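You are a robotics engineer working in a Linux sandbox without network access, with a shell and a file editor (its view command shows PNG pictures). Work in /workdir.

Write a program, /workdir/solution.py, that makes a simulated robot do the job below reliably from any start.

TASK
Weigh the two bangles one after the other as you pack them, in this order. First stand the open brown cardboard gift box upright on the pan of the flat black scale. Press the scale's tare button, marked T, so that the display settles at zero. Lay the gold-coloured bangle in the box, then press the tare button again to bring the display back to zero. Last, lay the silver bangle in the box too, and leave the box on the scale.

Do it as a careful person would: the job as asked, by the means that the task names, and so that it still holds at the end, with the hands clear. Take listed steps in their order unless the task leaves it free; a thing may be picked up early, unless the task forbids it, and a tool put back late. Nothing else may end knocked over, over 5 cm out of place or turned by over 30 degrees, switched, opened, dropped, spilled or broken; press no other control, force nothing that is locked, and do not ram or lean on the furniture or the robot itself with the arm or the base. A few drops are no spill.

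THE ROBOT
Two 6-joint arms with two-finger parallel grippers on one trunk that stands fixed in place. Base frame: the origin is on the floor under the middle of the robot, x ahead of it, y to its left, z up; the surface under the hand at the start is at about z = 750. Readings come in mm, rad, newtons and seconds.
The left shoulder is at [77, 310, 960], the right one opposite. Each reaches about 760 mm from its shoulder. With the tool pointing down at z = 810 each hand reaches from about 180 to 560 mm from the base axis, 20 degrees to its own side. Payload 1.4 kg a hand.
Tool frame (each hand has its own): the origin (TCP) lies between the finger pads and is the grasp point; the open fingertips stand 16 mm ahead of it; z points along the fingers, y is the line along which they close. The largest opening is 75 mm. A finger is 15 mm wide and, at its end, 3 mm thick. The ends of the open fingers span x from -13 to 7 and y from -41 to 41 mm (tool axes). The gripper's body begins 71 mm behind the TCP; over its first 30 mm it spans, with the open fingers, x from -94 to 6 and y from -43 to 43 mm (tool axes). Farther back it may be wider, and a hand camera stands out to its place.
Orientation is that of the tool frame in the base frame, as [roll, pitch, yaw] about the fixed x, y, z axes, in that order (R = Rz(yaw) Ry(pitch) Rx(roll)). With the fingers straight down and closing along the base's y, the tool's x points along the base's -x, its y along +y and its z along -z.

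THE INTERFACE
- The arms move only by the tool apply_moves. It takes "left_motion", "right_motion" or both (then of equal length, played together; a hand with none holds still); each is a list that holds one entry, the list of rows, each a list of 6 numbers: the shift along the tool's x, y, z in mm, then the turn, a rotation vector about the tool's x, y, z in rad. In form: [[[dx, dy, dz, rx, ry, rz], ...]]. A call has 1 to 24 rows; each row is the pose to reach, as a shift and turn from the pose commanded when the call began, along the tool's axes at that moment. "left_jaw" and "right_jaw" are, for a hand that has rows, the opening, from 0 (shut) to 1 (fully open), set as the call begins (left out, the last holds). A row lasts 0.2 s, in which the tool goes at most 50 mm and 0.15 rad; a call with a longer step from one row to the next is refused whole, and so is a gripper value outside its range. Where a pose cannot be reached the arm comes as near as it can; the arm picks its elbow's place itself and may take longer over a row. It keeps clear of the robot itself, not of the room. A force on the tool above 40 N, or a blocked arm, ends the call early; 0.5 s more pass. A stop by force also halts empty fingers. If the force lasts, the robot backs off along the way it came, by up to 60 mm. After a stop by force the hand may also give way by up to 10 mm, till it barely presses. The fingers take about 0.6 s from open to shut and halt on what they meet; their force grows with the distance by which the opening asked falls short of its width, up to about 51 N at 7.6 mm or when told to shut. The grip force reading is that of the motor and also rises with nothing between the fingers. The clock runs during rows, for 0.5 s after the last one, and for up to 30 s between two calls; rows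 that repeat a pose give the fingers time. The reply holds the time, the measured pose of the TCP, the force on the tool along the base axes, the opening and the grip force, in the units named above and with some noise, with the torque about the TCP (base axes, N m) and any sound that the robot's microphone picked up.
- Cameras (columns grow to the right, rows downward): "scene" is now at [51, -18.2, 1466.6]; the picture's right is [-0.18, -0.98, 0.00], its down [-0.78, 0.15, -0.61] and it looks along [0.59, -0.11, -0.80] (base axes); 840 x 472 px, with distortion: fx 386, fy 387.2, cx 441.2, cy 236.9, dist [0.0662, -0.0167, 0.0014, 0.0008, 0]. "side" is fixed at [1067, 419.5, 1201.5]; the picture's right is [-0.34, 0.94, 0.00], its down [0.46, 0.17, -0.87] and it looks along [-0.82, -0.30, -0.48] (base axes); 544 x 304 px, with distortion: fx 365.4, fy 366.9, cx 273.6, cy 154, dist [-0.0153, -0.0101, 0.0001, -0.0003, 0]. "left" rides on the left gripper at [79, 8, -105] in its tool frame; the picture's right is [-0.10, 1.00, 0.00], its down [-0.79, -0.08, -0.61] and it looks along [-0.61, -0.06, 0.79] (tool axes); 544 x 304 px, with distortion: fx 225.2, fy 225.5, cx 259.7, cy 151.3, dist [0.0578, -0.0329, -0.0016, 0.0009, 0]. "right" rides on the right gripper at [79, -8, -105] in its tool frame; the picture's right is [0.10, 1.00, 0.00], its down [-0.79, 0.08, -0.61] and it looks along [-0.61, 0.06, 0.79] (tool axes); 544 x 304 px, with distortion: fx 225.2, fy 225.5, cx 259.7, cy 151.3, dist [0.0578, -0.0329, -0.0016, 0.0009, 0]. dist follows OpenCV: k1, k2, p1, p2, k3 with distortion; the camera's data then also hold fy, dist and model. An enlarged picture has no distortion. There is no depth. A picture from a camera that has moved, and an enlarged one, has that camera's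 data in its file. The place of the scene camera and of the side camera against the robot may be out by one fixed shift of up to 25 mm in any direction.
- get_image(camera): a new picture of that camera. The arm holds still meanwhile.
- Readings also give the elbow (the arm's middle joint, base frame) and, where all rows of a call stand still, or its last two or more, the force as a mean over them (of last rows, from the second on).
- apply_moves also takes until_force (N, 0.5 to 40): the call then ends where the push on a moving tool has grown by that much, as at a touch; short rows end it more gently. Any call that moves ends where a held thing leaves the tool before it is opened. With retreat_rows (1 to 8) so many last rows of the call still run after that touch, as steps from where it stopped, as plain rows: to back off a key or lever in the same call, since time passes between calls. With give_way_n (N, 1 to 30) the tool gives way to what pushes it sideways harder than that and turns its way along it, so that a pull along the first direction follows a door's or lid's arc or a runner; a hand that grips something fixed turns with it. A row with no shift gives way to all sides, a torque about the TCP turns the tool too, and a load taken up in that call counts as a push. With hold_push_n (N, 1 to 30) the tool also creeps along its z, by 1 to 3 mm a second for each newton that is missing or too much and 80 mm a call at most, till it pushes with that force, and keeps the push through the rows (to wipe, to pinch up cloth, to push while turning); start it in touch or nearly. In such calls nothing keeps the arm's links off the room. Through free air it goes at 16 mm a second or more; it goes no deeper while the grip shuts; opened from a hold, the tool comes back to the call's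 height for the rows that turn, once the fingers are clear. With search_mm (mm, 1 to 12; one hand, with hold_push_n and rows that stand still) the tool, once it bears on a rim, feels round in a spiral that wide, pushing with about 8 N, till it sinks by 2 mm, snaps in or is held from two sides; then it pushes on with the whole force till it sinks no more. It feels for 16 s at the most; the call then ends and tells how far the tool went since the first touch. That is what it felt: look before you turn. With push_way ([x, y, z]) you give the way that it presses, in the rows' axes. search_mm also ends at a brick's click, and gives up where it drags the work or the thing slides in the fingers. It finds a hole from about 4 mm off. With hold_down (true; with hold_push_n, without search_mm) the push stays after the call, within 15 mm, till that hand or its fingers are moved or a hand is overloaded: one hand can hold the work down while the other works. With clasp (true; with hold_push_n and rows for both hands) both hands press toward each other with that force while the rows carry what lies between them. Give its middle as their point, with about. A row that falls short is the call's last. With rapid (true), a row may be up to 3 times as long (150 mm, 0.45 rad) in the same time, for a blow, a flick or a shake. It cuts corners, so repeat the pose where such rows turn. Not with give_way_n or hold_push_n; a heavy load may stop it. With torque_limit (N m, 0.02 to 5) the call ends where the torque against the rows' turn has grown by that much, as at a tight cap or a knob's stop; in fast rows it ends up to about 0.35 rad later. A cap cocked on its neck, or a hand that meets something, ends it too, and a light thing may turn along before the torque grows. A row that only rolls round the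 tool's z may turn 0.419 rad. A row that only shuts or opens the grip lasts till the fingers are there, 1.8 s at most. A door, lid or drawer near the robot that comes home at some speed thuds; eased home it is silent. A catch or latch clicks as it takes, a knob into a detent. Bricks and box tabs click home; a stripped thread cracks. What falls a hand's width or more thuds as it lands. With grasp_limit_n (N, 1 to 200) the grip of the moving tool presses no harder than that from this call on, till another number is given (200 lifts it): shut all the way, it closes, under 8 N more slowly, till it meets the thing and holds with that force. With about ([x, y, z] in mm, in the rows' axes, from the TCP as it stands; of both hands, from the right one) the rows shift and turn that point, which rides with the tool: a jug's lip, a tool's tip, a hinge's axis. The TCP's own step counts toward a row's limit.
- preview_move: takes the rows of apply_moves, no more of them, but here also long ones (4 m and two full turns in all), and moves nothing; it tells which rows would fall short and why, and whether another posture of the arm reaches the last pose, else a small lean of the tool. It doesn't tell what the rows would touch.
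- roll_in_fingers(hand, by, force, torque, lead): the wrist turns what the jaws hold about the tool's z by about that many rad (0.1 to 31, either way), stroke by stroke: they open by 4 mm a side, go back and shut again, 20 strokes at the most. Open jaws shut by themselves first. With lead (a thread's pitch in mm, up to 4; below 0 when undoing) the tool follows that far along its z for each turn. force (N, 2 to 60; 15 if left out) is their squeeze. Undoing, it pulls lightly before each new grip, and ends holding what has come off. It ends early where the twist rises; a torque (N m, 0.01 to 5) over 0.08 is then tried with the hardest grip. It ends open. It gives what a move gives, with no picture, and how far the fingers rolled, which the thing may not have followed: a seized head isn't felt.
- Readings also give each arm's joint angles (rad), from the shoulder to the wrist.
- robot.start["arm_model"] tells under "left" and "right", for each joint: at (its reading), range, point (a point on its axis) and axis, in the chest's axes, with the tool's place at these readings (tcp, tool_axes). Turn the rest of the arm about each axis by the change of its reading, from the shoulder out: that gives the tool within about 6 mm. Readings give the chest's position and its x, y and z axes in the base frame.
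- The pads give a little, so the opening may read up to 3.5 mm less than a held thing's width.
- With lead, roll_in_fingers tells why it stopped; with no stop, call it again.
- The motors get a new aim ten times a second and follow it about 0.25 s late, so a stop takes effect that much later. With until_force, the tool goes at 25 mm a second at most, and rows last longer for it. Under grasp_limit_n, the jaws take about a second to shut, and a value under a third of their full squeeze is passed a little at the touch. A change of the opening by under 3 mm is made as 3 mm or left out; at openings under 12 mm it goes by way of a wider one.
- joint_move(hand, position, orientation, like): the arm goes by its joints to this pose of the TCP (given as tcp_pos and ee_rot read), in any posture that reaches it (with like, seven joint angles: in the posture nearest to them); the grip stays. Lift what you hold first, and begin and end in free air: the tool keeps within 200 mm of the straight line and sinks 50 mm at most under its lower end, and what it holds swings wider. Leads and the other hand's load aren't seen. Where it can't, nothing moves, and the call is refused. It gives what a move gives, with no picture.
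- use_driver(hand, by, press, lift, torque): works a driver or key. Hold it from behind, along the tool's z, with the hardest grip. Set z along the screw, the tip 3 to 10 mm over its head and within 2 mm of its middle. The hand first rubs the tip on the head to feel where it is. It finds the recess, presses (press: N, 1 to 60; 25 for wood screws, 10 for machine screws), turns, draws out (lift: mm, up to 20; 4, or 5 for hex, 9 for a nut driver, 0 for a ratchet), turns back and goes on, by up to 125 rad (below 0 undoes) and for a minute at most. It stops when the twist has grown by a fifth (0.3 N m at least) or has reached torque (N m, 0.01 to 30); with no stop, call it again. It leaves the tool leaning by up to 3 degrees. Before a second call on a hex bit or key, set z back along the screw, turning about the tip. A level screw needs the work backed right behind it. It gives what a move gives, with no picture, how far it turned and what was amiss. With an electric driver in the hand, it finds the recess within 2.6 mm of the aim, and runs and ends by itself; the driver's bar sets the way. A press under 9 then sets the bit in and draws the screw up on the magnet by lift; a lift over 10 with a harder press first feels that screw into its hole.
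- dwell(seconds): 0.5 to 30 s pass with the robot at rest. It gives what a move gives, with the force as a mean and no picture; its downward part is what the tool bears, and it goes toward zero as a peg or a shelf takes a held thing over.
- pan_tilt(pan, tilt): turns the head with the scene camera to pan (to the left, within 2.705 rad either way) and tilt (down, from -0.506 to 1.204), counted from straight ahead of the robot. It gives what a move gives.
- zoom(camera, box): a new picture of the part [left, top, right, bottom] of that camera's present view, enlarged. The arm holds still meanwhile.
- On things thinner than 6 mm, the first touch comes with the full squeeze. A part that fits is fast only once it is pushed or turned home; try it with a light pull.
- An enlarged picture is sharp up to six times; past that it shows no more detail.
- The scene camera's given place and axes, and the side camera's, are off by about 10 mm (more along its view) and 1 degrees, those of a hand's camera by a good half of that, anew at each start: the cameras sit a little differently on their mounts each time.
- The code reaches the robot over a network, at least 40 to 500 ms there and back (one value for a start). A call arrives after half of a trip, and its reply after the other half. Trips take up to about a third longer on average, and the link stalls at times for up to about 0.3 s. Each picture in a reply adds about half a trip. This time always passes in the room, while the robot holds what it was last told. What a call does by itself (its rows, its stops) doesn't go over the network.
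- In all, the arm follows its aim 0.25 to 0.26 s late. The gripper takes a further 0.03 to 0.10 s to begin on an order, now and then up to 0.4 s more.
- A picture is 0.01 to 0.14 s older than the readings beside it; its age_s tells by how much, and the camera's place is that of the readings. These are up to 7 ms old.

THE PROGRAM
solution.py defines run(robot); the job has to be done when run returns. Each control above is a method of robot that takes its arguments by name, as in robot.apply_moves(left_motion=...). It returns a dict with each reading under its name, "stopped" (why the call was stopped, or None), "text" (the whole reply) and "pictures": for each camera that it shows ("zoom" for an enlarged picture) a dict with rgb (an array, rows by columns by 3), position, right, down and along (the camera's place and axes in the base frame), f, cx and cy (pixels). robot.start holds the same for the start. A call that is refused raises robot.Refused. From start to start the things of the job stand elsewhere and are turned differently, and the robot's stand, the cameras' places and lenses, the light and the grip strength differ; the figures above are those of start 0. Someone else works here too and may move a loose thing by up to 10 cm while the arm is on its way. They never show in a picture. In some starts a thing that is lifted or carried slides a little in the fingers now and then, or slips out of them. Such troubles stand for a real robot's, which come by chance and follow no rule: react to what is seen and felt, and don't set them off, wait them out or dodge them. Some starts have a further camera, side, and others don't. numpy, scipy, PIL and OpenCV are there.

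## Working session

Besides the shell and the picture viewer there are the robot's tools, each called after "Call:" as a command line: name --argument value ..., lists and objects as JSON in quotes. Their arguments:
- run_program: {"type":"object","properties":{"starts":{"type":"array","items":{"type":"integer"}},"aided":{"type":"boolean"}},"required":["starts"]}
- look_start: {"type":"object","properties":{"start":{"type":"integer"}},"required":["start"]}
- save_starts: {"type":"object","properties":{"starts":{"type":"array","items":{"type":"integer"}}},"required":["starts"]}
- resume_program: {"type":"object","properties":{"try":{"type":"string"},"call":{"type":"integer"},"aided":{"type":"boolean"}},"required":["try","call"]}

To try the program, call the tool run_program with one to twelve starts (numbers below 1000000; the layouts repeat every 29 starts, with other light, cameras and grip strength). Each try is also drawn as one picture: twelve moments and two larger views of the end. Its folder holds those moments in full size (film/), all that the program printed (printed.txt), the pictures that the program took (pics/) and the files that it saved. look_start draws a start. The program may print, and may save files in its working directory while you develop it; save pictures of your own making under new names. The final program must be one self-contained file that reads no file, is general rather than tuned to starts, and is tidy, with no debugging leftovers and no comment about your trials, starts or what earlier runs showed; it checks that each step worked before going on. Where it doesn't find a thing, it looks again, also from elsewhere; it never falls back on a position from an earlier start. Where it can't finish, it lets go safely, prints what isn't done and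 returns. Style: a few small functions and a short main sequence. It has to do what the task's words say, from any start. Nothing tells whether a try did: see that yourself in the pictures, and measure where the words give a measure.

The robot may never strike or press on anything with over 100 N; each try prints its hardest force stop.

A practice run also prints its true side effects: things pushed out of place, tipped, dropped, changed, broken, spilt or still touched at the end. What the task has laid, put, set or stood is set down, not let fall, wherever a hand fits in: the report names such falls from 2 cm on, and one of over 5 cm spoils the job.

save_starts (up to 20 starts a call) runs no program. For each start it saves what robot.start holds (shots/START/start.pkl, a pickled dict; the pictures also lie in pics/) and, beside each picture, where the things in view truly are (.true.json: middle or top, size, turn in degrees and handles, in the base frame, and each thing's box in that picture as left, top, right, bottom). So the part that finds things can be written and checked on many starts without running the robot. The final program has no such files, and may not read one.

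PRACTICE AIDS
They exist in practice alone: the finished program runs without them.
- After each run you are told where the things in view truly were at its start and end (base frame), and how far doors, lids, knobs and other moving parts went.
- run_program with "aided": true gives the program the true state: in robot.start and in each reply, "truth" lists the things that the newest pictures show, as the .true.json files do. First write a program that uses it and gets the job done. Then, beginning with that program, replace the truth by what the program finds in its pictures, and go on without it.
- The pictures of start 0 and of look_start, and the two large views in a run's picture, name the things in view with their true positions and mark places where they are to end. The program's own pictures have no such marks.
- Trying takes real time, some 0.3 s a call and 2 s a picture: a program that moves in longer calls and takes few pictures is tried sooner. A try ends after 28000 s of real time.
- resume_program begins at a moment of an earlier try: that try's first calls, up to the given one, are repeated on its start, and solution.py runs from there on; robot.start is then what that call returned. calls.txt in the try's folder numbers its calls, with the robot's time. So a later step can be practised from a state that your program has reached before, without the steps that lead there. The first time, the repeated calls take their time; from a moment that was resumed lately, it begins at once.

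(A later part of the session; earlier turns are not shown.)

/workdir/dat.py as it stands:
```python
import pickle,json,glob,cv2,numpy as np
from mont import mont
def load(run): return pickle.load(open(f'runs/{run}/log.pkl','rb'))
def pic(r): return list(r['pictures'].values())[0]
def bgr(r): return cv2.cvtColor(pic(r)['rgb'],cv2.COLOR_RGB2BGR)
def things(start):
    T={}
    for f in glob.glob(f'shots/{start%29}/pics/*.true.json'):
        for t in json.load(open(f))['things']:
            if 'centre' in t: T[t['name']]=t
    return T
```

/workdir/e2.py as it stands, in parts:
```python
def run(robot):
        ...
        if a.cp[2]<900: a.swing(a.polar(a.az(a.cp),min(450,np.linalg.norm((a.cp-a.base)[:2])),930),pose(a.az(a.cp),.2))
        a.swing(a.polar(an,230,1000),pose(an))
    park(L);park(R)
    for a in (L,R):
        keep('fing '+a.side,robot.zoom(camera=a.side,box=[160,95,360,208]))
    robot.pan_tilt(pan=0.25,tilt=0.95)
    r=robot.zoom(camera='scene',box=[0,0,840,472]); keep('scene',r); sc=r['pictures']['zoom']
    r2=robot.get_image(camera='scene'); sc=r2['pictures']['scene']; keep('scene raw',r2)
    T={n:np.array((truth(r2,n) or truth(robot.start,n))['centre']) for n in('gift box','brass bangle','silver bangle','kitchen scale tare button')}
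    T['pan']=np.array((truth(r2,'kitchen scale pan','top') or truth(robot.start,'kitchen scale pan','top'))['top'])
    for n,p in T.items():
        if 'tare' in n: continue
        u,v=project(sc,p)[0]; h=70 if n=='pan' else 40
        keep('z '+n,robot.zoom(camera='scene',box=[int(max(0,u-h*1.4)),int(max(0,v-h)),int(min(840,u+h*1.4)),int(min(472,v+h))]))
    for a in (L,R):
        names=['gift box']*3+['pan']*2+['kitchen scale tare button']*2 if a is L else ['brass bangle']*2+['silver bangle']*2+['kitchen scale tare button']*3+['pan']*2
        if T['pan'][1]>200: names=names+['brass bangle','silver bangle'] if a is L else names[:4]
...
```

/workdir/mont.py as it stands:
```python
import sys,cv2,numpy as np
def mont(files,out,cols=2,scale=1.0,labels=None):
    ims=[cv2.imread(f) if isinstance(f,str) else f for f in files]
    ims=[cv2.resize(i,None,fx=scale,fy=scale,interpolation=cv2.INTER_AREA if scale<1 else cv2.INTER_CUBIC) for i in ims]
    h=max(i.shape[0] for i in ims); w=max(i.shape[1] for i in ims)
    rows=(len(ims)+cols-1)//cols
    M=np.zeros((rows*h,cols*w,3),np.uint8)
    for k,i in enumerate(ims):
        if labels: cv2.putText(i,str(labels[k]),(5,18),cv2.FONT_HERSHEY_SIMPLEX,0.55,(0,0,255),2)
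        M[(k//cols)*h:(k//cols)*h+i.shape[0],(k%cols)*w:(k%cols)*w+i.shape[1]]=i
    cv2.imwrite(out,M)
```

View /workdir/v/a.png

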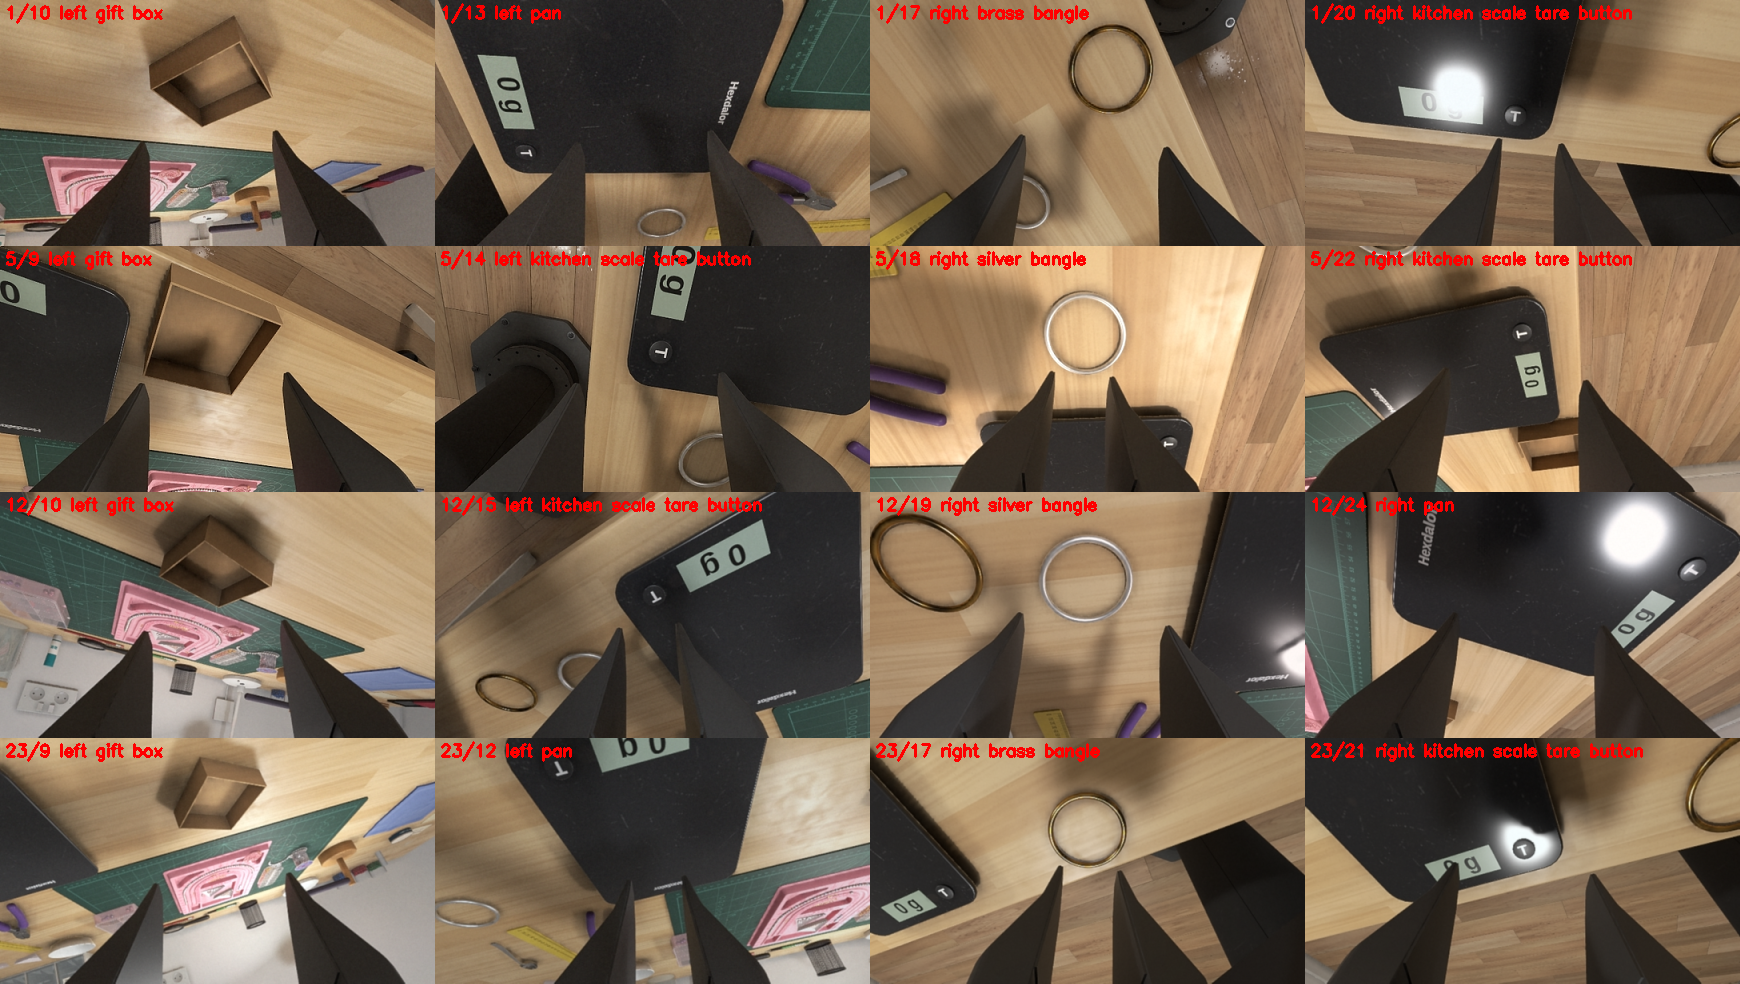

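View /workdir/v/b.png

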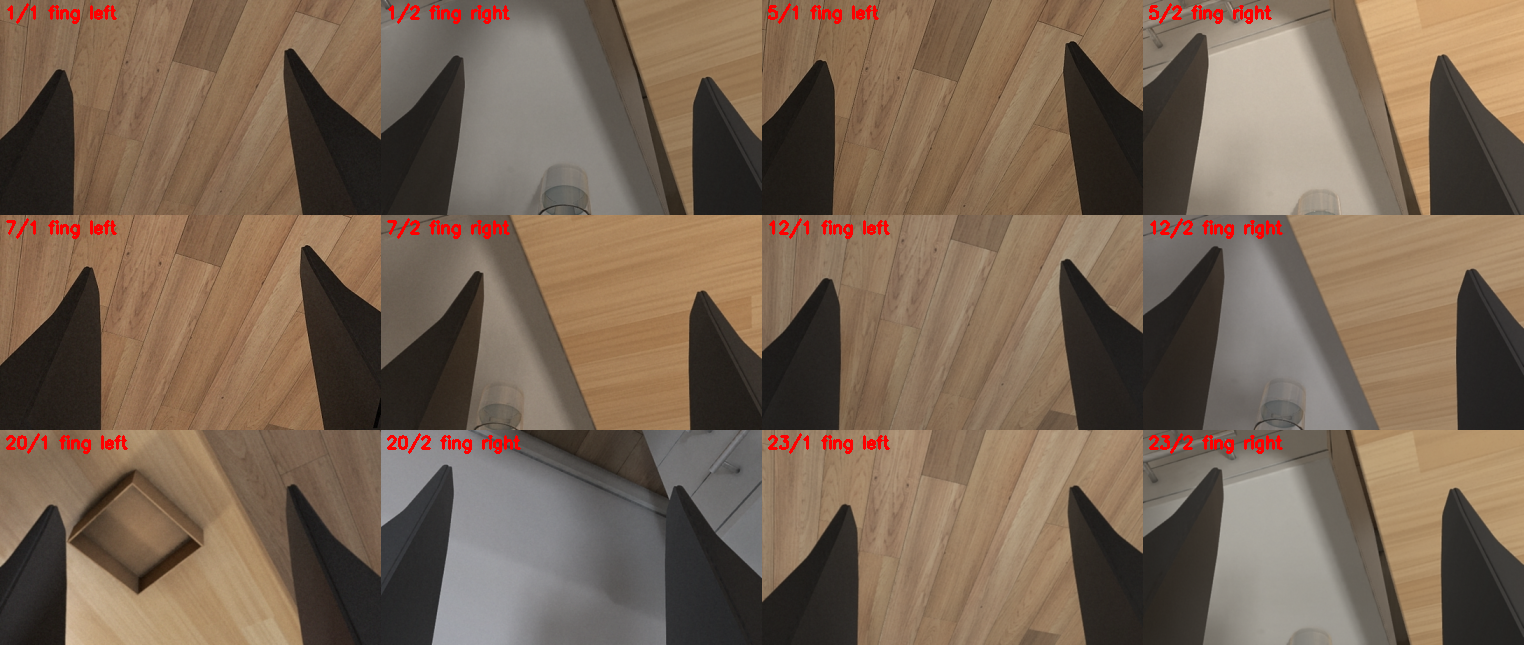

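```bash
cd /workdir; cat > t1.py <<'E'
from dat import *
from kin import *
L=dict(load('004_start0'))
def ortho(c,cen,ax,ay,hx,hy,s):
    X,Y=np.meshgrid(np.arange(-hx,hx,s),np.arange(hy,-hy,-s))
    P=cen+X[...,None]*ax+Y[...,None]*ay-c['position']
    z=P@c['along']; u=c['f']*(P@c['right'])/z+c['cx']; v=c['f']*(P@c['down'])/z+c['cy']
    return cv2.remap(c['rgb'][...,::-1].copy(),u.astype('f4'),v.astype('f4'),cv2.INTER_CUBIC)
a=np.radians(-135); ax=np.array([np.cos(a),np.sin(a),0]); ay=np.array([-np.sin(a),np.cos(a),0])
o1=ortho(pic(L['z kitchen scale']),np.array([537,-42,768.]),ax,ay,130,150,1/3)
o2=ortho(pic(L['z kitchen scale tare button']),np.array([537,-42,768.])-85*ay+30*ax,ax,ay,75,75,1/6)
o1=np.clip(255*(o1/255.)**.6,0,255).astype('u1');o2=np.clip(255*(o2/255.)**.6,0,255).astype('u1')
cv2.imwrite('v/a.png',np.hstack([o1,o2]))
ims=[]
for s,i in ((1,17),(5,18),(12,19),(23,17),(7,17)):
    im=bgr(load(f'005_start{s}')[i][1])[:220,130:430].astype('f4')
    f=cv2.GaussianBlur(im,(0,0),.7)
    c=np.log((f[...,0]+8)/(f[...,2]+8)); b=np.log(f[...,0]+8)
    g=lambda x:cv2.cvtColor(np.clip(128+(x-np.median(x))*130,0,255).astype('u1'),cv2.COLOR_GRAY2BGR)
    ims.append(np.vstack([im.astype('u1'),g(c),g(b)]))
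cv2.imwrite('v/b.png',np.hstack(ims))
E
python3 t1.py
```

```text
(no output)
```

View /workdir/v/a.png

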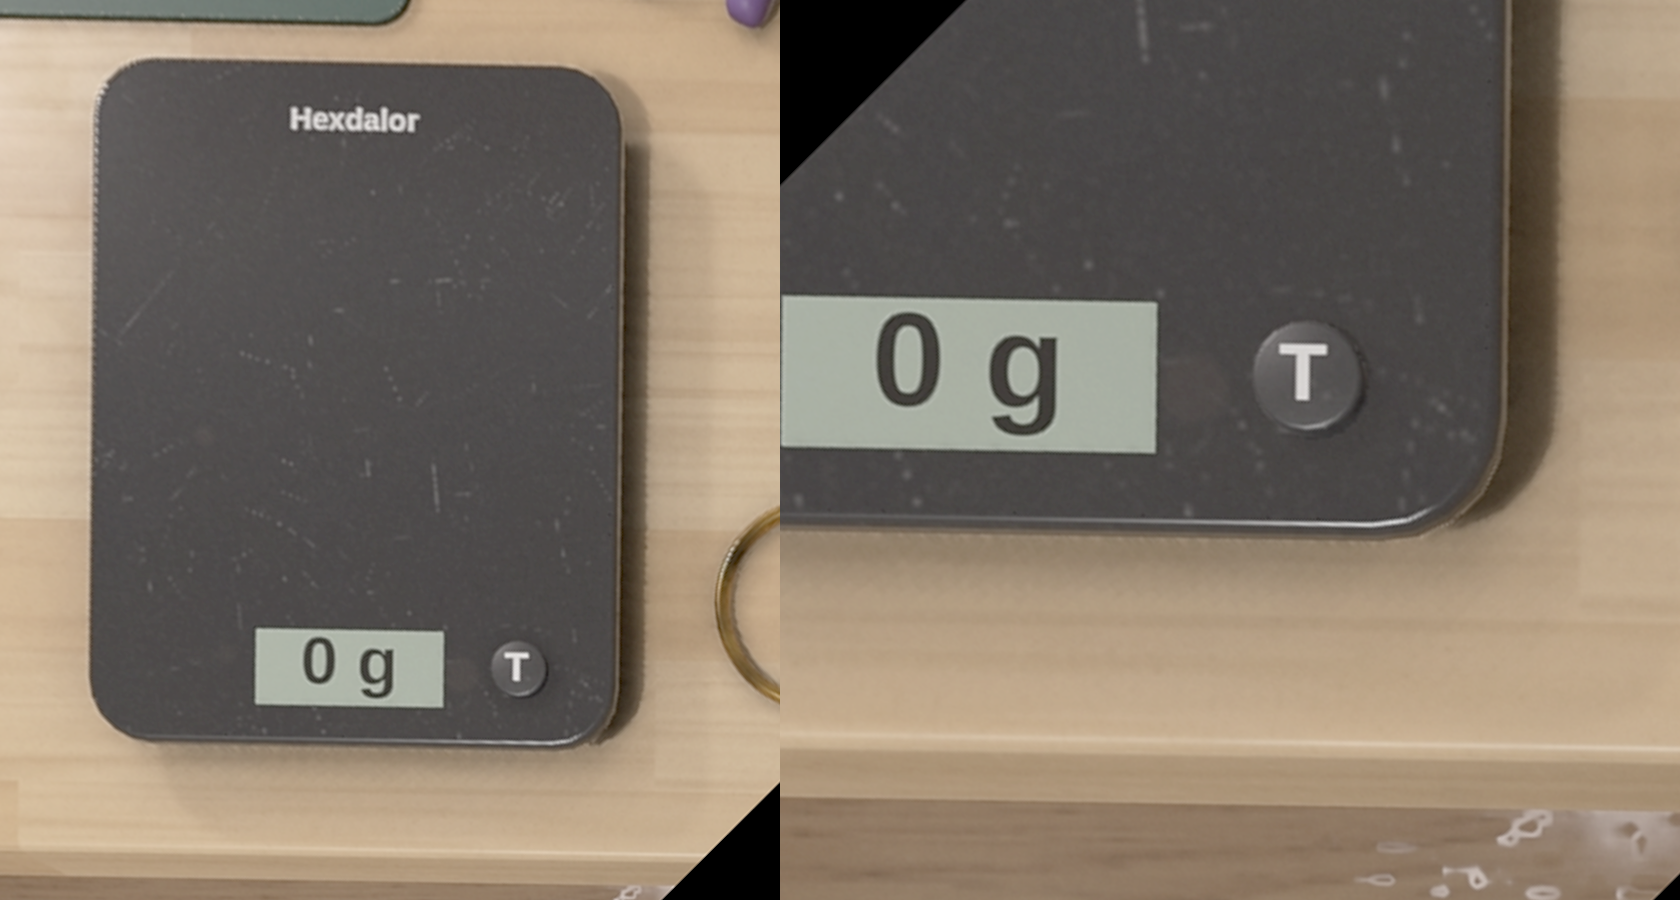

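View /workdir/v/b.png

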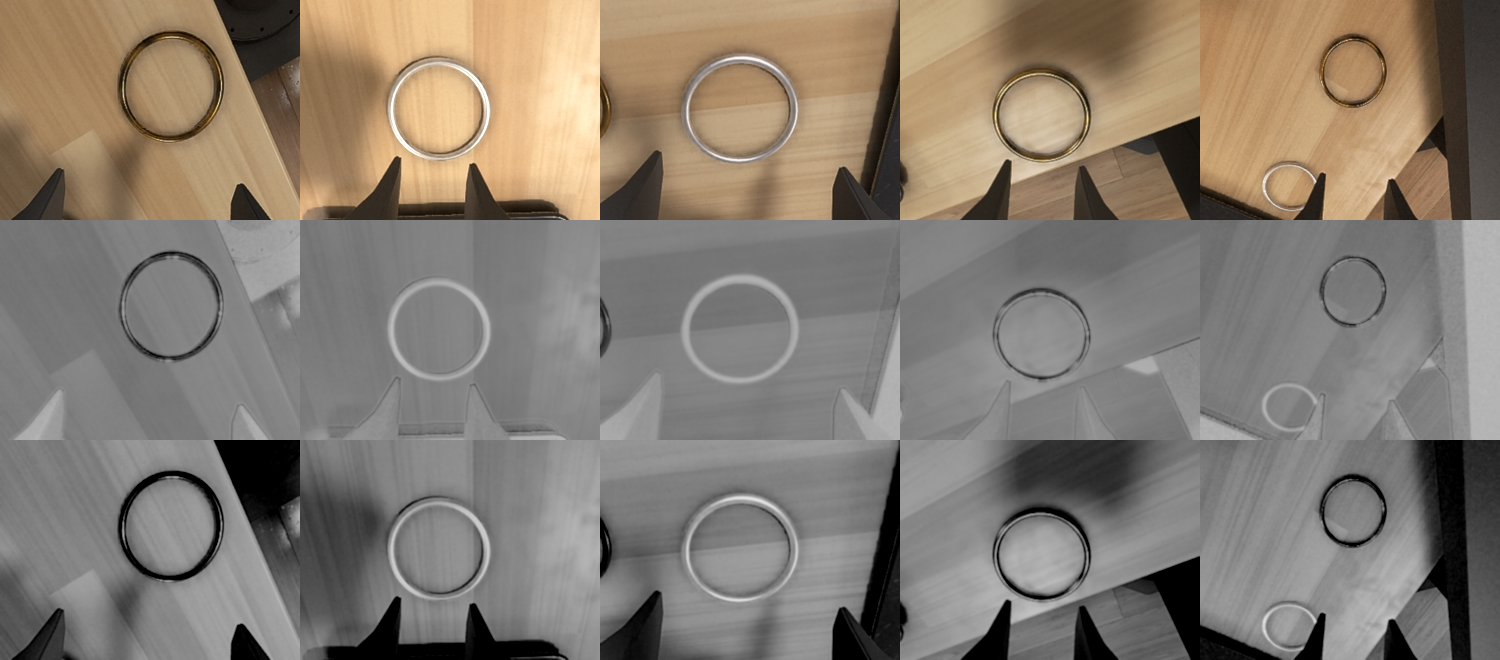

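```bash
cd /workdir; mkdir -p src; cat > src/10_geom.py <<'E'
"""Weigh two bangles into a gift box on a kitchen scale, taring after the box and after the first bangle.

Things are found by fitting their outlines to pictures: roughly with the head camera, then closely
with the camera of the hand that works, relative to that hand's own fingertips.
"""
from collections import namedtuple

import cv2
import numpy as np
from scipy.ndimage import gaussian_filter1d, maximum_filter
from scipy.spatial.transform import Rotation

X, Y, Z = np.eye(3)
DOWN = np.diag([-1.0, 1.0, -1.0])

# Sizes in mm. Each thing's own frame lies in the middle of its underside, the scale's on its top.
TABLE_Z, SCALE_HEIGHT = 750.0, 18.0
BOX_HALF, BOX_HEIGHT, BOX_WALL = 45.0, 28.0, 1.5
RING_RADIUS, RING_TUBE = 34.5, 2.5
PAN = np.array([0.0, 18.0, 0.0])
DISPLAY = np.array([0.0, -85.0, 0.0])
BUTTON = np.array([55.0, -85.0, 3.0])
TIP = np.array([2.0, 0.0, 16.0])
FULL_OPENING = 75.0


class Trouble(Exception):
    """A step of the job could not be done."""


def rot(vector):
    return cv2.Rodrigues(np.asarray(vector, float))[0]


def rotvec(matrix):
    return Rotation.from_matrix(matrix).as_rotvec()


def unit(v):
    return v / np.maximum(np.linalg.norm(v, axis=-1, keepdims=True), 1e-9)


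def flat(v):
    return v * [1, 1, 0]


def heading(v):
    return np.arctan2(v[1], v[0])


def levelling(up):
    """The least turn that brings the direction `up` to the vertical."""
    return rot(unit(np.cross(up, Z)) * np.arccos(np.clip(up[2], -1, 1)))


class Pose(namedtuple("Pose", "p R")):
    """A place and an orientation. `a @ b` chains poses, `a(points)` maps points out of a's frame."""

    def __call__(self, points):
        return np.asarray(points, float) @ self.R.T + self.p

    def __matmul__(self, other):
        return Pose(self(other.p), self.R @ other.R)

    def inverse(self):
        return Pose(-self.R.T @ self.p, self.R.T)

    def moved(self, shift):
        return Pose(self.p + shift, self.R)

    def turned(self, turn, about):
        return Pose(about + turn @ (self.p - about), turn @ self.R)

    def tilt(self):
        return np.arccos(np.clip(abs(self.R[2, 2]), 0, 1))


def upright(place, yaw=0.0):
    return Pose(np.asarray(place, float), rot(yaw * Z))


E
cat > src/20_vision.py <<'E'
# ---------------------------------------------------------------- outlines of the things

def polyline(corners, spacing, weight=1.0):
    """Rows (point, tangent, weight) along a line that has the brighter side on its right, seen from above."""
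    corners, rows = np.asarray(corners, float), []
    for a, b in zip(corners, corners[1:]):
        n = max(1, int(np.linalg.norm(b - a) / spacing))
        rows += [np.r_[a + (b - a) * (k + 0.5) / n, unit(b - a), weight] for k in range(n)]
    return np.array(rows)


def rectangle(half_x, half_y):
    return np.array([[half_x, -half_y, 0], [half_x, half_y, 0], [-half_x, half_y, 0],
                     [-half_x, -half_y, 0], [half_x, -half_y, 0]])


def box_outline(eye):
    """The upper and lower edges of those faces of the walls that can be seen from `eye`."""
    inner, rows = BOX_HALF - BOX_WALL, []
    for out in (X, Y, -X, -Y):
        along = np.cross(Z, out) * (inner - 3)
        outside = eye @ out > BOX_HALF
        middle, way = (out * BOX_HALF, -along) if outside else (out * inner, along)
        rim = polyline([middle - way + BOX_HEIGHT * Z, middle + way + BOX_HEIGHT * Z], 4)
        foot = polyline([middle + way, middle - way], 6, 0.3)
        if not outside:
            foot[:, 2] = BOX_WALL
            through = foot[:, :3] + (eye - foot[:, :3]) * (BOX_HEIGHT - BOX_WALL) / (eye[2] - BOX_WALL)
            foot = foot[np.abs(through[:, :2]).max(axis=1) < inner - 2]
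        rows += [rim, foot]
    return np.vstack(rows)


def scale_outline(eye):
    """The rounded plate, the display and the stem and bar of the T."""
    arc = np.linspace(0, np.pi / 2, 4)
    corners = [[sx * 65 + 20 * np.cos(a + k * np.pi / 2), sy * 90 + 20 * np.sin(a + k * np.pi / 2), 0]
               for k, (sx, sy) in enumerate([(1, 1), (-1, 1), (-1, -1), (1, -1)]) for a in arc]
    plate = polyline(corners + corners[:1], 9)
    facing = np.sum(np.cross(plate[:, 3:6], Z) * (eye - plate[:, :3]), axis=1) > 0
    plate[:, 2] = np.where(facing, -3.5, -0.5)
    plate[facing, 6] = 0.4
    letter = [[[-1, -4, 0], [-1, 2, 0]], [[1, 2, 0], [1, -4, 0]], [[-3.5, 4.6, 0], [3.5, 4.6, 0]]]
    return np.vstack([plate, polyline(DISPLAY + rectangle(30.3, 12.2)[::-1], 4)]
                     + [polyline(BUTTON + stroke, 1.9) for stroke in letter])


def ring_outline(eye):
    """The middle line of a bangle's tube."""
    a = np.linspace(0, 2 * np.pi, 61)
    return polyline(np.c_[RING_RADIUS * np.cos(a), RING_RADIUS * np.sin(a), np.full(61, RING_TUBE)], 10)


def finger_outline(eye):
    """The edges round the tips of the open fingers, in the tool's frame, as the hand's camera sees them."""
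    edge = np.array([[-19, 0, -6], [-3, 0, 16], [7, 0, 16], [7, 2.6, 16], [7, 5.5, -4]]) + Y * FULL_OPENING / 2
    return np.vstack([polyline(edge[::-1], 1.2), polyline(edge * [1, -1, 1], 1.2)])


# tint: weights of log red, green and blue in which the thing stands out; tube: half width of a ridge, 0 for edges;
# level: height of its main outline; turns: the yaws at which it looks different; contrast: the least step that counts.
Kind = namedtuple("Kind", "name outline tint tube level size turns contrast")
GREY = (0.4, 0.4, 0.2)
BOX = Kind("box", box_outline, GREY, 0, BOX_HEIGHT, 70, np.radians(np.arange(0, 90, 6)), 0.10)
SCALE = Kind("scale", scale_outline, GREY, 0, 0, 140, np.radians(np.arange(0, 360, 5)), 0.25)
GOLD = Kind("gold bangle", ring_outline, (0.6, 0, -1.0), RING_TUBE, RING_TUBE, 45, [0.0], 0.12)
SILVER = Kind("silver bangle", ring_outline, (-0.8, 0, 1.0), RING_TUBE, RING_TUBE, 45, [0.0], 0.10)
FINGERS = Kind("fingers", finger_outline, GREY, 0, 0, 50, [0.0], 0.12)


# ---------------------------------------------------------------- pictures

def sample(image, at, outside=np.nan):
    at = at.astype(np.float32)
    return cv2.remap(image, at[..., 0], at[..., 1], cv2.INTER_LINEAR,
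                     borderMode=cv2.BORDER_CONSTANT, borderValue=(outside,) * 3)


def camera_pose(picture):
    axes = np.c_[picture["right"], picture["down"], picture["along"]]
    return Pose(np.array(picture["position"], float), Rotation.from_matrix(axes).as_matrix())


class View:
    """An undistorted picture with its camera. What the fingers hide is blanked to NaN."""

    def __init__(self, picture, camera=None):
        self.camera = camera or camera_pose(picture)
        self.f, self.centre = picture["f"], np.array([picture["cx"], picture["cy"]])
        self.logs = np.log(cv2.GaussianBlur(picture["rgb"].astype(np.float32), (0, 0), 0.6) + 8)

    def project(self, points):
        q = self.camera.inverse()(points)
        return self.f * q[..., :2] / np.maximum(q[..., 2:], 1) + self.centre

    def blank(self, solid):
        mask = np.zeros(self.logs.shape[:2], np.uint8)
        cv2.fillConvexPoly(mask, cv2.convexHull(self.project(solid).astype(np.int32)), 1)
        self.logs[mask > 0] = np.nan

    def channel(self, tint):
        return self.logs @ np.array(tint, np.float32)

    def plan(self, tint, frame, half_x, half_y, step):
        """The x-y plane of `frame` as seen square on, with x along the columns and y along the rows."""
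        x, y = np.meshgrid(np.arange(-half_x, half_x + step / 2, step), np.arange(-half_y, half_y + step / 2, step))
        at = self.project(frame(np.dstack([x, y, 0 * x])))
        pixels = step * self.f / np.linalg.norm(frame.p - self.camera.p)
        image = self.channel(tint)
        return sample(cv2.GaussianBlur(image, (0, 0), 0.35 * pixels) if pixels > 1.5 else image, at)


# ---------------------------------------------------------------- finding things

Fit = namedtuple("Fit", "pose match seen")


def edge_offsets(view, image, kind, pose, reach):
    """How far the picture's edges lie beside the outline at `pose`, looking `reach` mm to either side."""
    rows = kind.outline(pose.inverse()(view.camera.p))
    points, tangents = pose(rows[:, :3]), rows[:, 3:6] @ pose.R.T
    at = view.project(points)
    across = unit(view.project(points + 0.1 * tangents) - at)[:, ::-1] * [-1, 1]
    mm = view.camera.inverse()(points)[:, 2] / view.f
    step = 0.25
    offsets = np.arange(-reach - 6, reach + 6 + step / 2, step)
    lines = at[:, None] + across[:, None] * (offsets / mm[:, None])[..., None]
    beside = across[:, None, ::-1] * [1, -1] * (0.8 / mm)[:, None, None]
    profile = (sample(image, lines - beside) + sample(image, lines) + sample(image, lines + beside)) / 3
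    blur = max(0.3, reach / 10, 0.5 * np.median(mm))
    gap = int(round((kind.tube * 1.5 if kind.tube else blur * 1.5) / step))
    profile = gaussian_filter1d(profile, max(blur, kind.tube * 0.4) / step, axis=1, truncate=2)
    before, after = np.roll(profile, gap, axis=1), np.roll(profile, -gap, axis=1)
    response = profile - (before + after) / 2 - np.abs(before - after) / 4 if kind.tube else after - before
    seen = np.isfinite(response[:, len(offsets) // 2])
    response = np.nan_to_num(response)
    peaks = (response >= np.roll(response, 1, axis=1)) & (response >= np.roll(response, -1, axis=1))
    best = np.argmax(peaks * (np.abs(offsets) <= reach) * response * np.exp(-0.7 * (offsets / reach) ** 2), axis=1)
    strength = response[np.arange(len(best)), best] * (np.abs(offsets[best]) <= reach)
    return points, across, mm, offsets[best], np.clip(strength / kind.contrast, 0, 1.5) * seen, rows[:, 6], seen


def refine(view, kind, start, reaches=(8, 8, 5, 5, 3, 3, 2, 1.5, 1.5), slack=(30, 30, 15, 0.08, 0.08, 0.3)):
    """Fits the outline to the picture in all six freedoms; `slack` is how far each is expected to be off."""
    image, pose = view.channel(kind.tint), start
    prior = np.diag(1 / np.array(slack, float))
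    for reach in reaches:
        points, across, mm, offset, strength, weight, seen = edge_offsets(view, image, kind, pose, reach)
        rays = view.camera.inverse()(points)
        normal = np.c_[across, -np.sum(across * rays[:, :2], axis=1) / rays[:, 2]] @ view.camera.R.T
        slope = np.c_[normal, np.cross(points - pose.p, normal)]
        drift = np.r_[start.p - pose.p, rotvec(start.R @ pose.R.T)]
        change = np.zeros(6)
        for scatter in (0.6 * reach, 0.35 * reach, 0.25 * reach, 0.2 * reach):
            w = np.sqrt(weight * strength) / (1 + ((offset - slope @ change) / scatter) ** 2) / (2 * scatter)
            change = np.linalg.lstsq(np.r_[slope * w[:, None], prior], np.r_[offset * w, prior @ drift], rcond=None)[0]
        pose = Pose(pose.p + change[:3], rot(change[3:]) @ pose.R)
    hit = np.minimum(strength, 1) * (np.abs(offset - slope @ change) < np.maximum(0.8, 0.7 * mm))
    return Fit(pose, (hit @ weight) / max(seen @ weight, 1e-6), (seen @ weight) / weight.sum())


def candidates(view, kind, around, radius, turns, count):
    """The likeliest level poses within `radius` of a place, by sliding the outline over a plan of that height."""
    step = 2.0 if kind is not SCALE else 3.0
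    margin, half = int(1.2 * kind.size / step) + 1, int(radius / step)
    centre = around + kind.level * Z
    extent = (margin + half) * step
    plan = view.plan(kind.tint, upright(centre), extent, extent, step)
    plan = cv2.GaussianBlur(plan, (5, 5), 0.7)
    shifted = lambda dx, dy: np.roll(plan, (-int(round(dy)), -int(round(dx))), axis=(0, 1))
    maps = []
    for a in np.arange(16) * np.pi / 8:
        gap = 2.6 if kind.tube else 1.3
        ahead, behind = shifted(gap * np.cos(a), gap * np.sin(a)), shifted(-gap * np.cos(a), -gap * np.sin(a))
        value = plan - np.maximum(ahead, behind) if kind.tube else ahead - behind
        value = np.abs(value) if kind is BOX else value
        maps.append(np.nan_to_num(np.tanh(value / (2.5 * kind.contrast)), nan=0.15))
    rows = kind.outline(1e4 * Z)
    rows = rows[np.abs(rows[:, 2] - kind.level) < 1]
    best, choice = np.full((2 * half + 1,) * 2, -np.inf), np.zeros((2 * half + 1,) * 2 + (2,))
    height = view.camera.p[2] - centre[2]
    for size in (0.97, 1, 1.03) if height > 450 else (0.86, 0.93, 1, 1.07, 1.15):
        for yaw in turns:
            cells = np.round(upright(0 * Z, yaw)(rows[:, :3])[:, :2] * size / step).astype(int) + margin
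            ways = np.round((np.arctan2(-rows[:, 3], rows[:, 4]) + yaw) * 8 / np.pi).astype(int) % 16
            score = sum(maps[k][y:y + 2 * half + 1, x:x + 2 * half + 1] for (x, y), k in zip(cells, ways))
            choice[score > best] = size, yaw
            best = np.maximum(best, score)
    peaks = np.argwhere(best == maximum_filter(best, 9))
    poses = []
    for y, x in sorted(peaks, key=lambda cell: -best[tuple(cell)])[:count]:
        size, yaw = choice[y, x]
        place = centre + step * np.array([x - half, y - half, 0])
        poses.append(upright(view.camera.p + (place - view.camera.p) / size - kind.level * Z, yaw))
    return poses


def locate(view, kind, around, radius, turns=None, count=5):
    """Fits of that kind of thing near a place, the best first."""
    starts = candidates(view, kind, around, radius, kind.turns if turns is None else turns, count)
    fits = [refine(view, kind, start) for start in starts]
    return sorted(fits, key=lambda fit: -fit.match * min(1, 0.5 + fit.seen))


E
cat > dev.py <<'E'
import glob
from dat import *
for f in sorted(glob.glob('/workdir/src/[0-9]*.py')): exec(compile(open(f).read(),f,'exec'))
np.set_printoptions(precision=1,suppress=True,linewidth=160)
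def draw(img,view,kind,pose,col=(0,255,0),k=1):
    rows=kind.outline(pose.inverse()(view.camera.p))
    for u,v in view.project(pose(rows[:,:3])):
        if abs(u)<3000 and abs(v)<3000: cv2.circle(img,(int(((u+.5)*k-.5)*16),int(((v+.5)*k-.5)*16)),16,col,-1,cv2.LINE_AA,4)
def tool(r,side): return Pose(np.array(r[side+'_tcp_pos']),Rotation.from_euler('xyz',r[side+'_ee_rot']).as_matrix())
def truepose(T,kind):
    t=T[{'box':'gift box','scale':'kitchen scale','gold bangle':'brass bangle','silver bangle':'silver bangle'}[kind.name]]
    return upright([*t['centre'][:2],768 if kind is SCALE else 750],np.radians(t['yaw']))
E
cat > t2.py <<'E'
from dev import *
ims=[]
for s in (1,5,7,12,20,23):
    L=load(f'005_start{s}')
    for i,side in ((1,'left'),(2,'right')):
        r=L[i][1]; v=View(pic(r),tool(r,side).inverse()@camera_pose(pic(r)))
        f=refine(v,FINGERS,upright([0,0,0]),slack=(4,4,6,.01,.01,.01),reaches=(10,10,8,5,5,3,3,2,1.5,1,1))
        print(s,side,v.camera.p,f.pose.p,np.degrees(rotvec(f.pose.R)),round(f.match,2),round(f.seen,2),r[side+'_width'])
        im=cv2.resize(bgr(r),None,fx=2,fy=2,interpolation=cv2.INTER_CUBIC); draw(im,v,FINGERS,f.pose,k=2); ims.append(im[:400])
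mont(ims[:4],'v/a.png',1,1)
E
python3 t2.py
```

```text
Traceback (most recent call last):
  File "/workdir/t2.py", line 6, in <module>
    r=L[i][1]; v=View(pic(r),tool(r,side).inverse()@camera_pose(pic(r)))
                             ~~~~^^^^^^^^
  File "/workdir/dev.py", line 9, in tool
    def tool(r,side): return Pose(np.array(r[side+'_tcp_pos']),Rotation.from_euler('xyz',r[side+'_ee_rot']).as_matrix())
                                           ~^^^^^^^^^^^^^^^^^
KeyError: 'left_tcp_pos'
```

View /workdir/v/a.png

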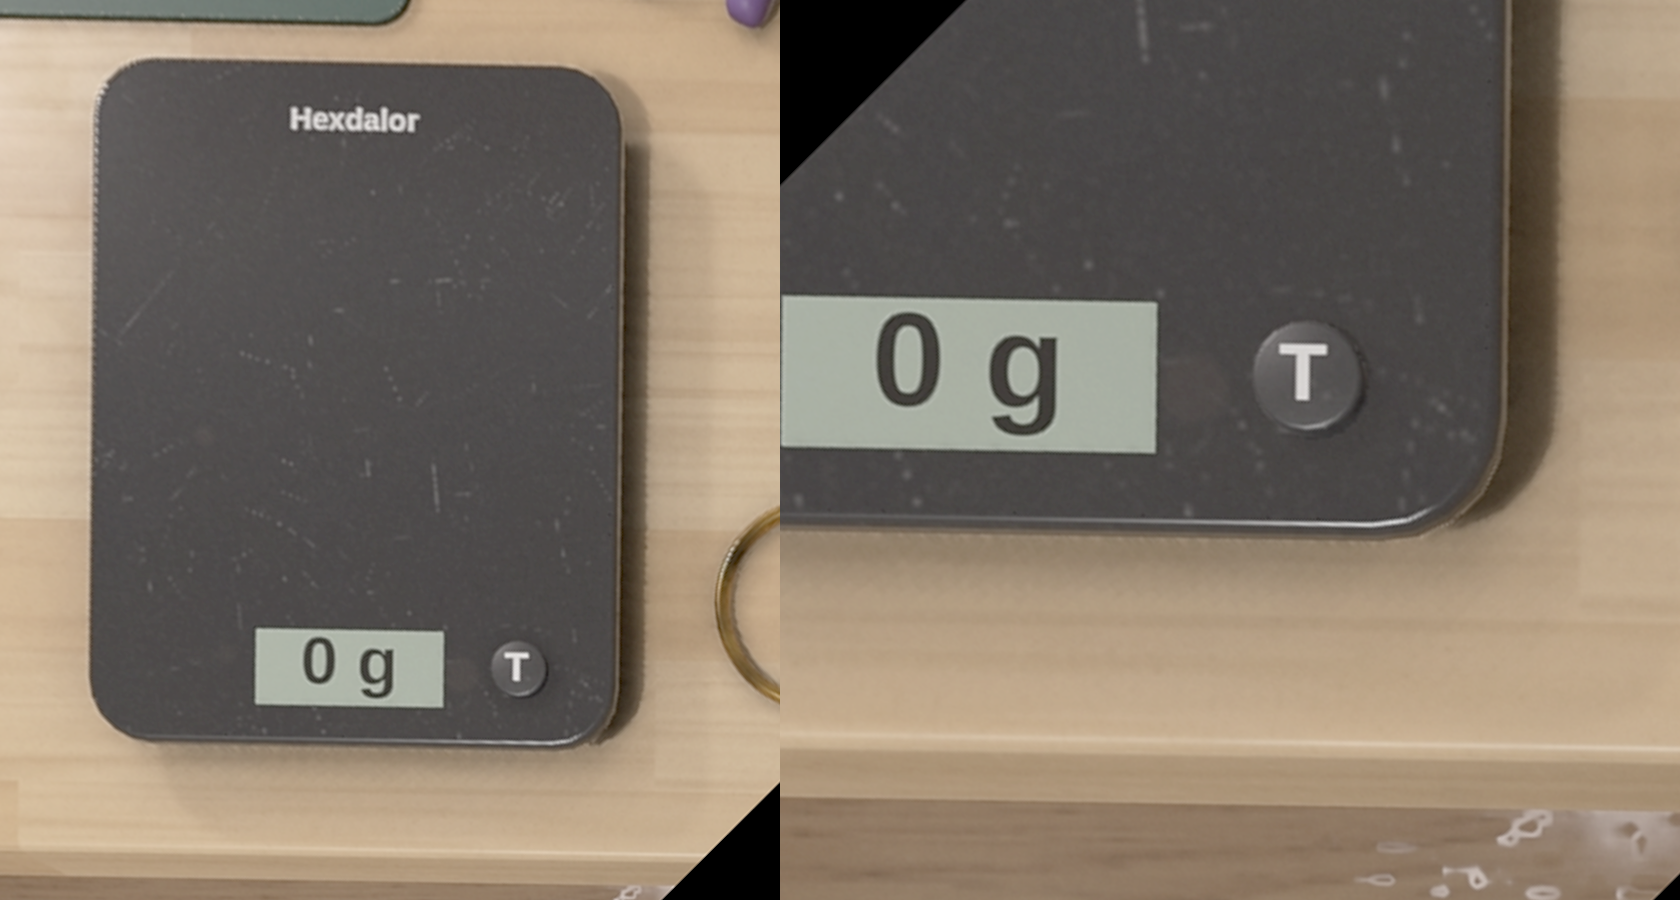

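```bash
cd /workdir; cat >> dev.py <<'E'
def mount(start,side): return tool(start,side).inverse()@camera_pose(start['pictures'][side])
E
python3 -c "
from dev import *
L=load('005_start1'); print([k for k in L[1][1]], L[1][1]['text'][:300]); print([k for k in L[4][1]])
for s in range(0,40,4):
    st=pickle.load(open(f'shots/{s}/start.pkl','rb'))
    m=mount(st,'right'); print(m.p,np.degrees(rotvec(m.R)),st['pictures']['right']['f'],st['pictures']['right']['rgb'].shape,st['pictures']['scene']['f'],st['pictures']['scene']['rgb'].shape,st['pictures']['scene']['position'])
"
sed -i "s/v=View(pic(r),tool(r,side).inverse()@camera_pose(pic(r)))/v=View(pic(r),mount(L[0][1],side))/; s/,r\[side+'_width'\])/)/" t2.py; python3 t2.py
```

```text
['stopped', 'text', '2.73 times; it has an f, cx and cy of its own', 'truth', 'pictures'] 2.73 times; it has an f, cx and cy of its own
['stopped', 'text', 'taken', 'truth', 'pictures']
[  79.3   -6.5 -104.9] [-30.7 -27.7  81. ] 225.2 (304, 544, 3) 386.0 (472, 840, 3) [  51.   -18.2 1466.6]
[  79.3   -7.  -105.1] [-30.4 -27.7  81.1] 225.2 (304, 544, 3) 361.2 (472, 840, 3) [  44.1  -15.5 1459.1]
[  78.3   -8.3 -105.1] [-30.6 -27.8  81.2] 225.2 (304, 544, 3) 357.8 (472, 840, 3) [  35.5   -7.8 1450.9]
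[  78.3   -7.7 -105.5] [-30.6 -27.7  81.1] 225.2 (304, 544, 3) 392.5 (472, 840, 3) [  22.6  -37.4 1448.1]
[  80.    -8.  -105.2] [-30.5 -27.7  81.1] 225.2 (304, 544, 3) 303.9 (472, 840, 3) [  40.8   32.3 1460.3]
[  79.2   -8.7 -105.1] [-30.6 -27.7  81.1] 225.2 (304, 544, 3) 302.9 (472, 840, 3) [  20.6   22.8 1442.9]
[  78.4   -7.7 -105.1] [-30.5 -27.6  81.2] 225.2 (304, 544, 3) 332.3 (472, 840, 3) [  45.1  -13.  1459.8]
[  78.4   -8.4 -105. ] [-30.6 -27.7  81.1] 225.2 (304, 544, 3) 353.8 (472, 840, 3) [  49.    11.4 1463.5]
[  78.8   -6.9 -105.2] [-30.5 -27.6  81.1] 225.2 (304, 544, 3) 313.4 (472, 840, 3) [  53.3   -2.6 1467.4]
[  78.9   -6.6 -105.1] [-30.6 -27.8  81.1] 225.2 (304, 544, 3) 355.1 (472, 840, 3) [  38.1   12.4 1453.4]
1 left [  79.9    8.9 -104.8] [-2.5 -4.4  6.3] [-0.  -0.   0.2] 0.9 1.0
1 right [  77.9   -7.3 -105.1] [-0.4  3.7 -4.4] [ 0.1  0.  -0.2] 0.86 1.0
5 left [  80.6    7.4 -105.1] [ 5.7 -2.2 -1.4] [-0.1  0.   0.1] 0.78 1.0
5 right [  79.1   -6.7 -105.1] [ 3.  -3.2  3.3] [ 0.1 -0.  -0.1] 0.88 1.0
7 left [  78.7    8.7 -102.6] [-3.6  3.  17.5] [ 0.1  0.  -0.2] 0.92 1.0
7 right [  78.3   -7.7 -105.3] [-7.5  7.4  5.5] [-0.1 -0.1  0. ] 0.9 1.0
12 left [  79.4    9.1 -104.8] [ 0.8 -0.3  2.8] [-0.1 -0.   0.1] 0.87 1.0
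12 right [  78.3   -7.7 -105.5] [ 7.   2.7 -2.4] [ 0.  -0.  -0.1] 0.85 1.0
20 left [  78.4    7.9 -104.5] [-2.2 -5.8 -0.1] [-0.2 -0.   0.3] 0.86 1.0
20 right [  79.2   -8.7 -105.1] [ 0.3 -3.8  6.2] [-0.  -0.1 -0. ] 0.9 1.0
23 left [  80.     7.3 -104.8] [-4.8  1.7  4.3] [-0.  -0.1  0.1] 1.0 1.0
23 right [  79.7   -6.9 -104.9] [2.3 1.8 4.1] [ 0.1  0.  -0.1] 0.86 1.0
```

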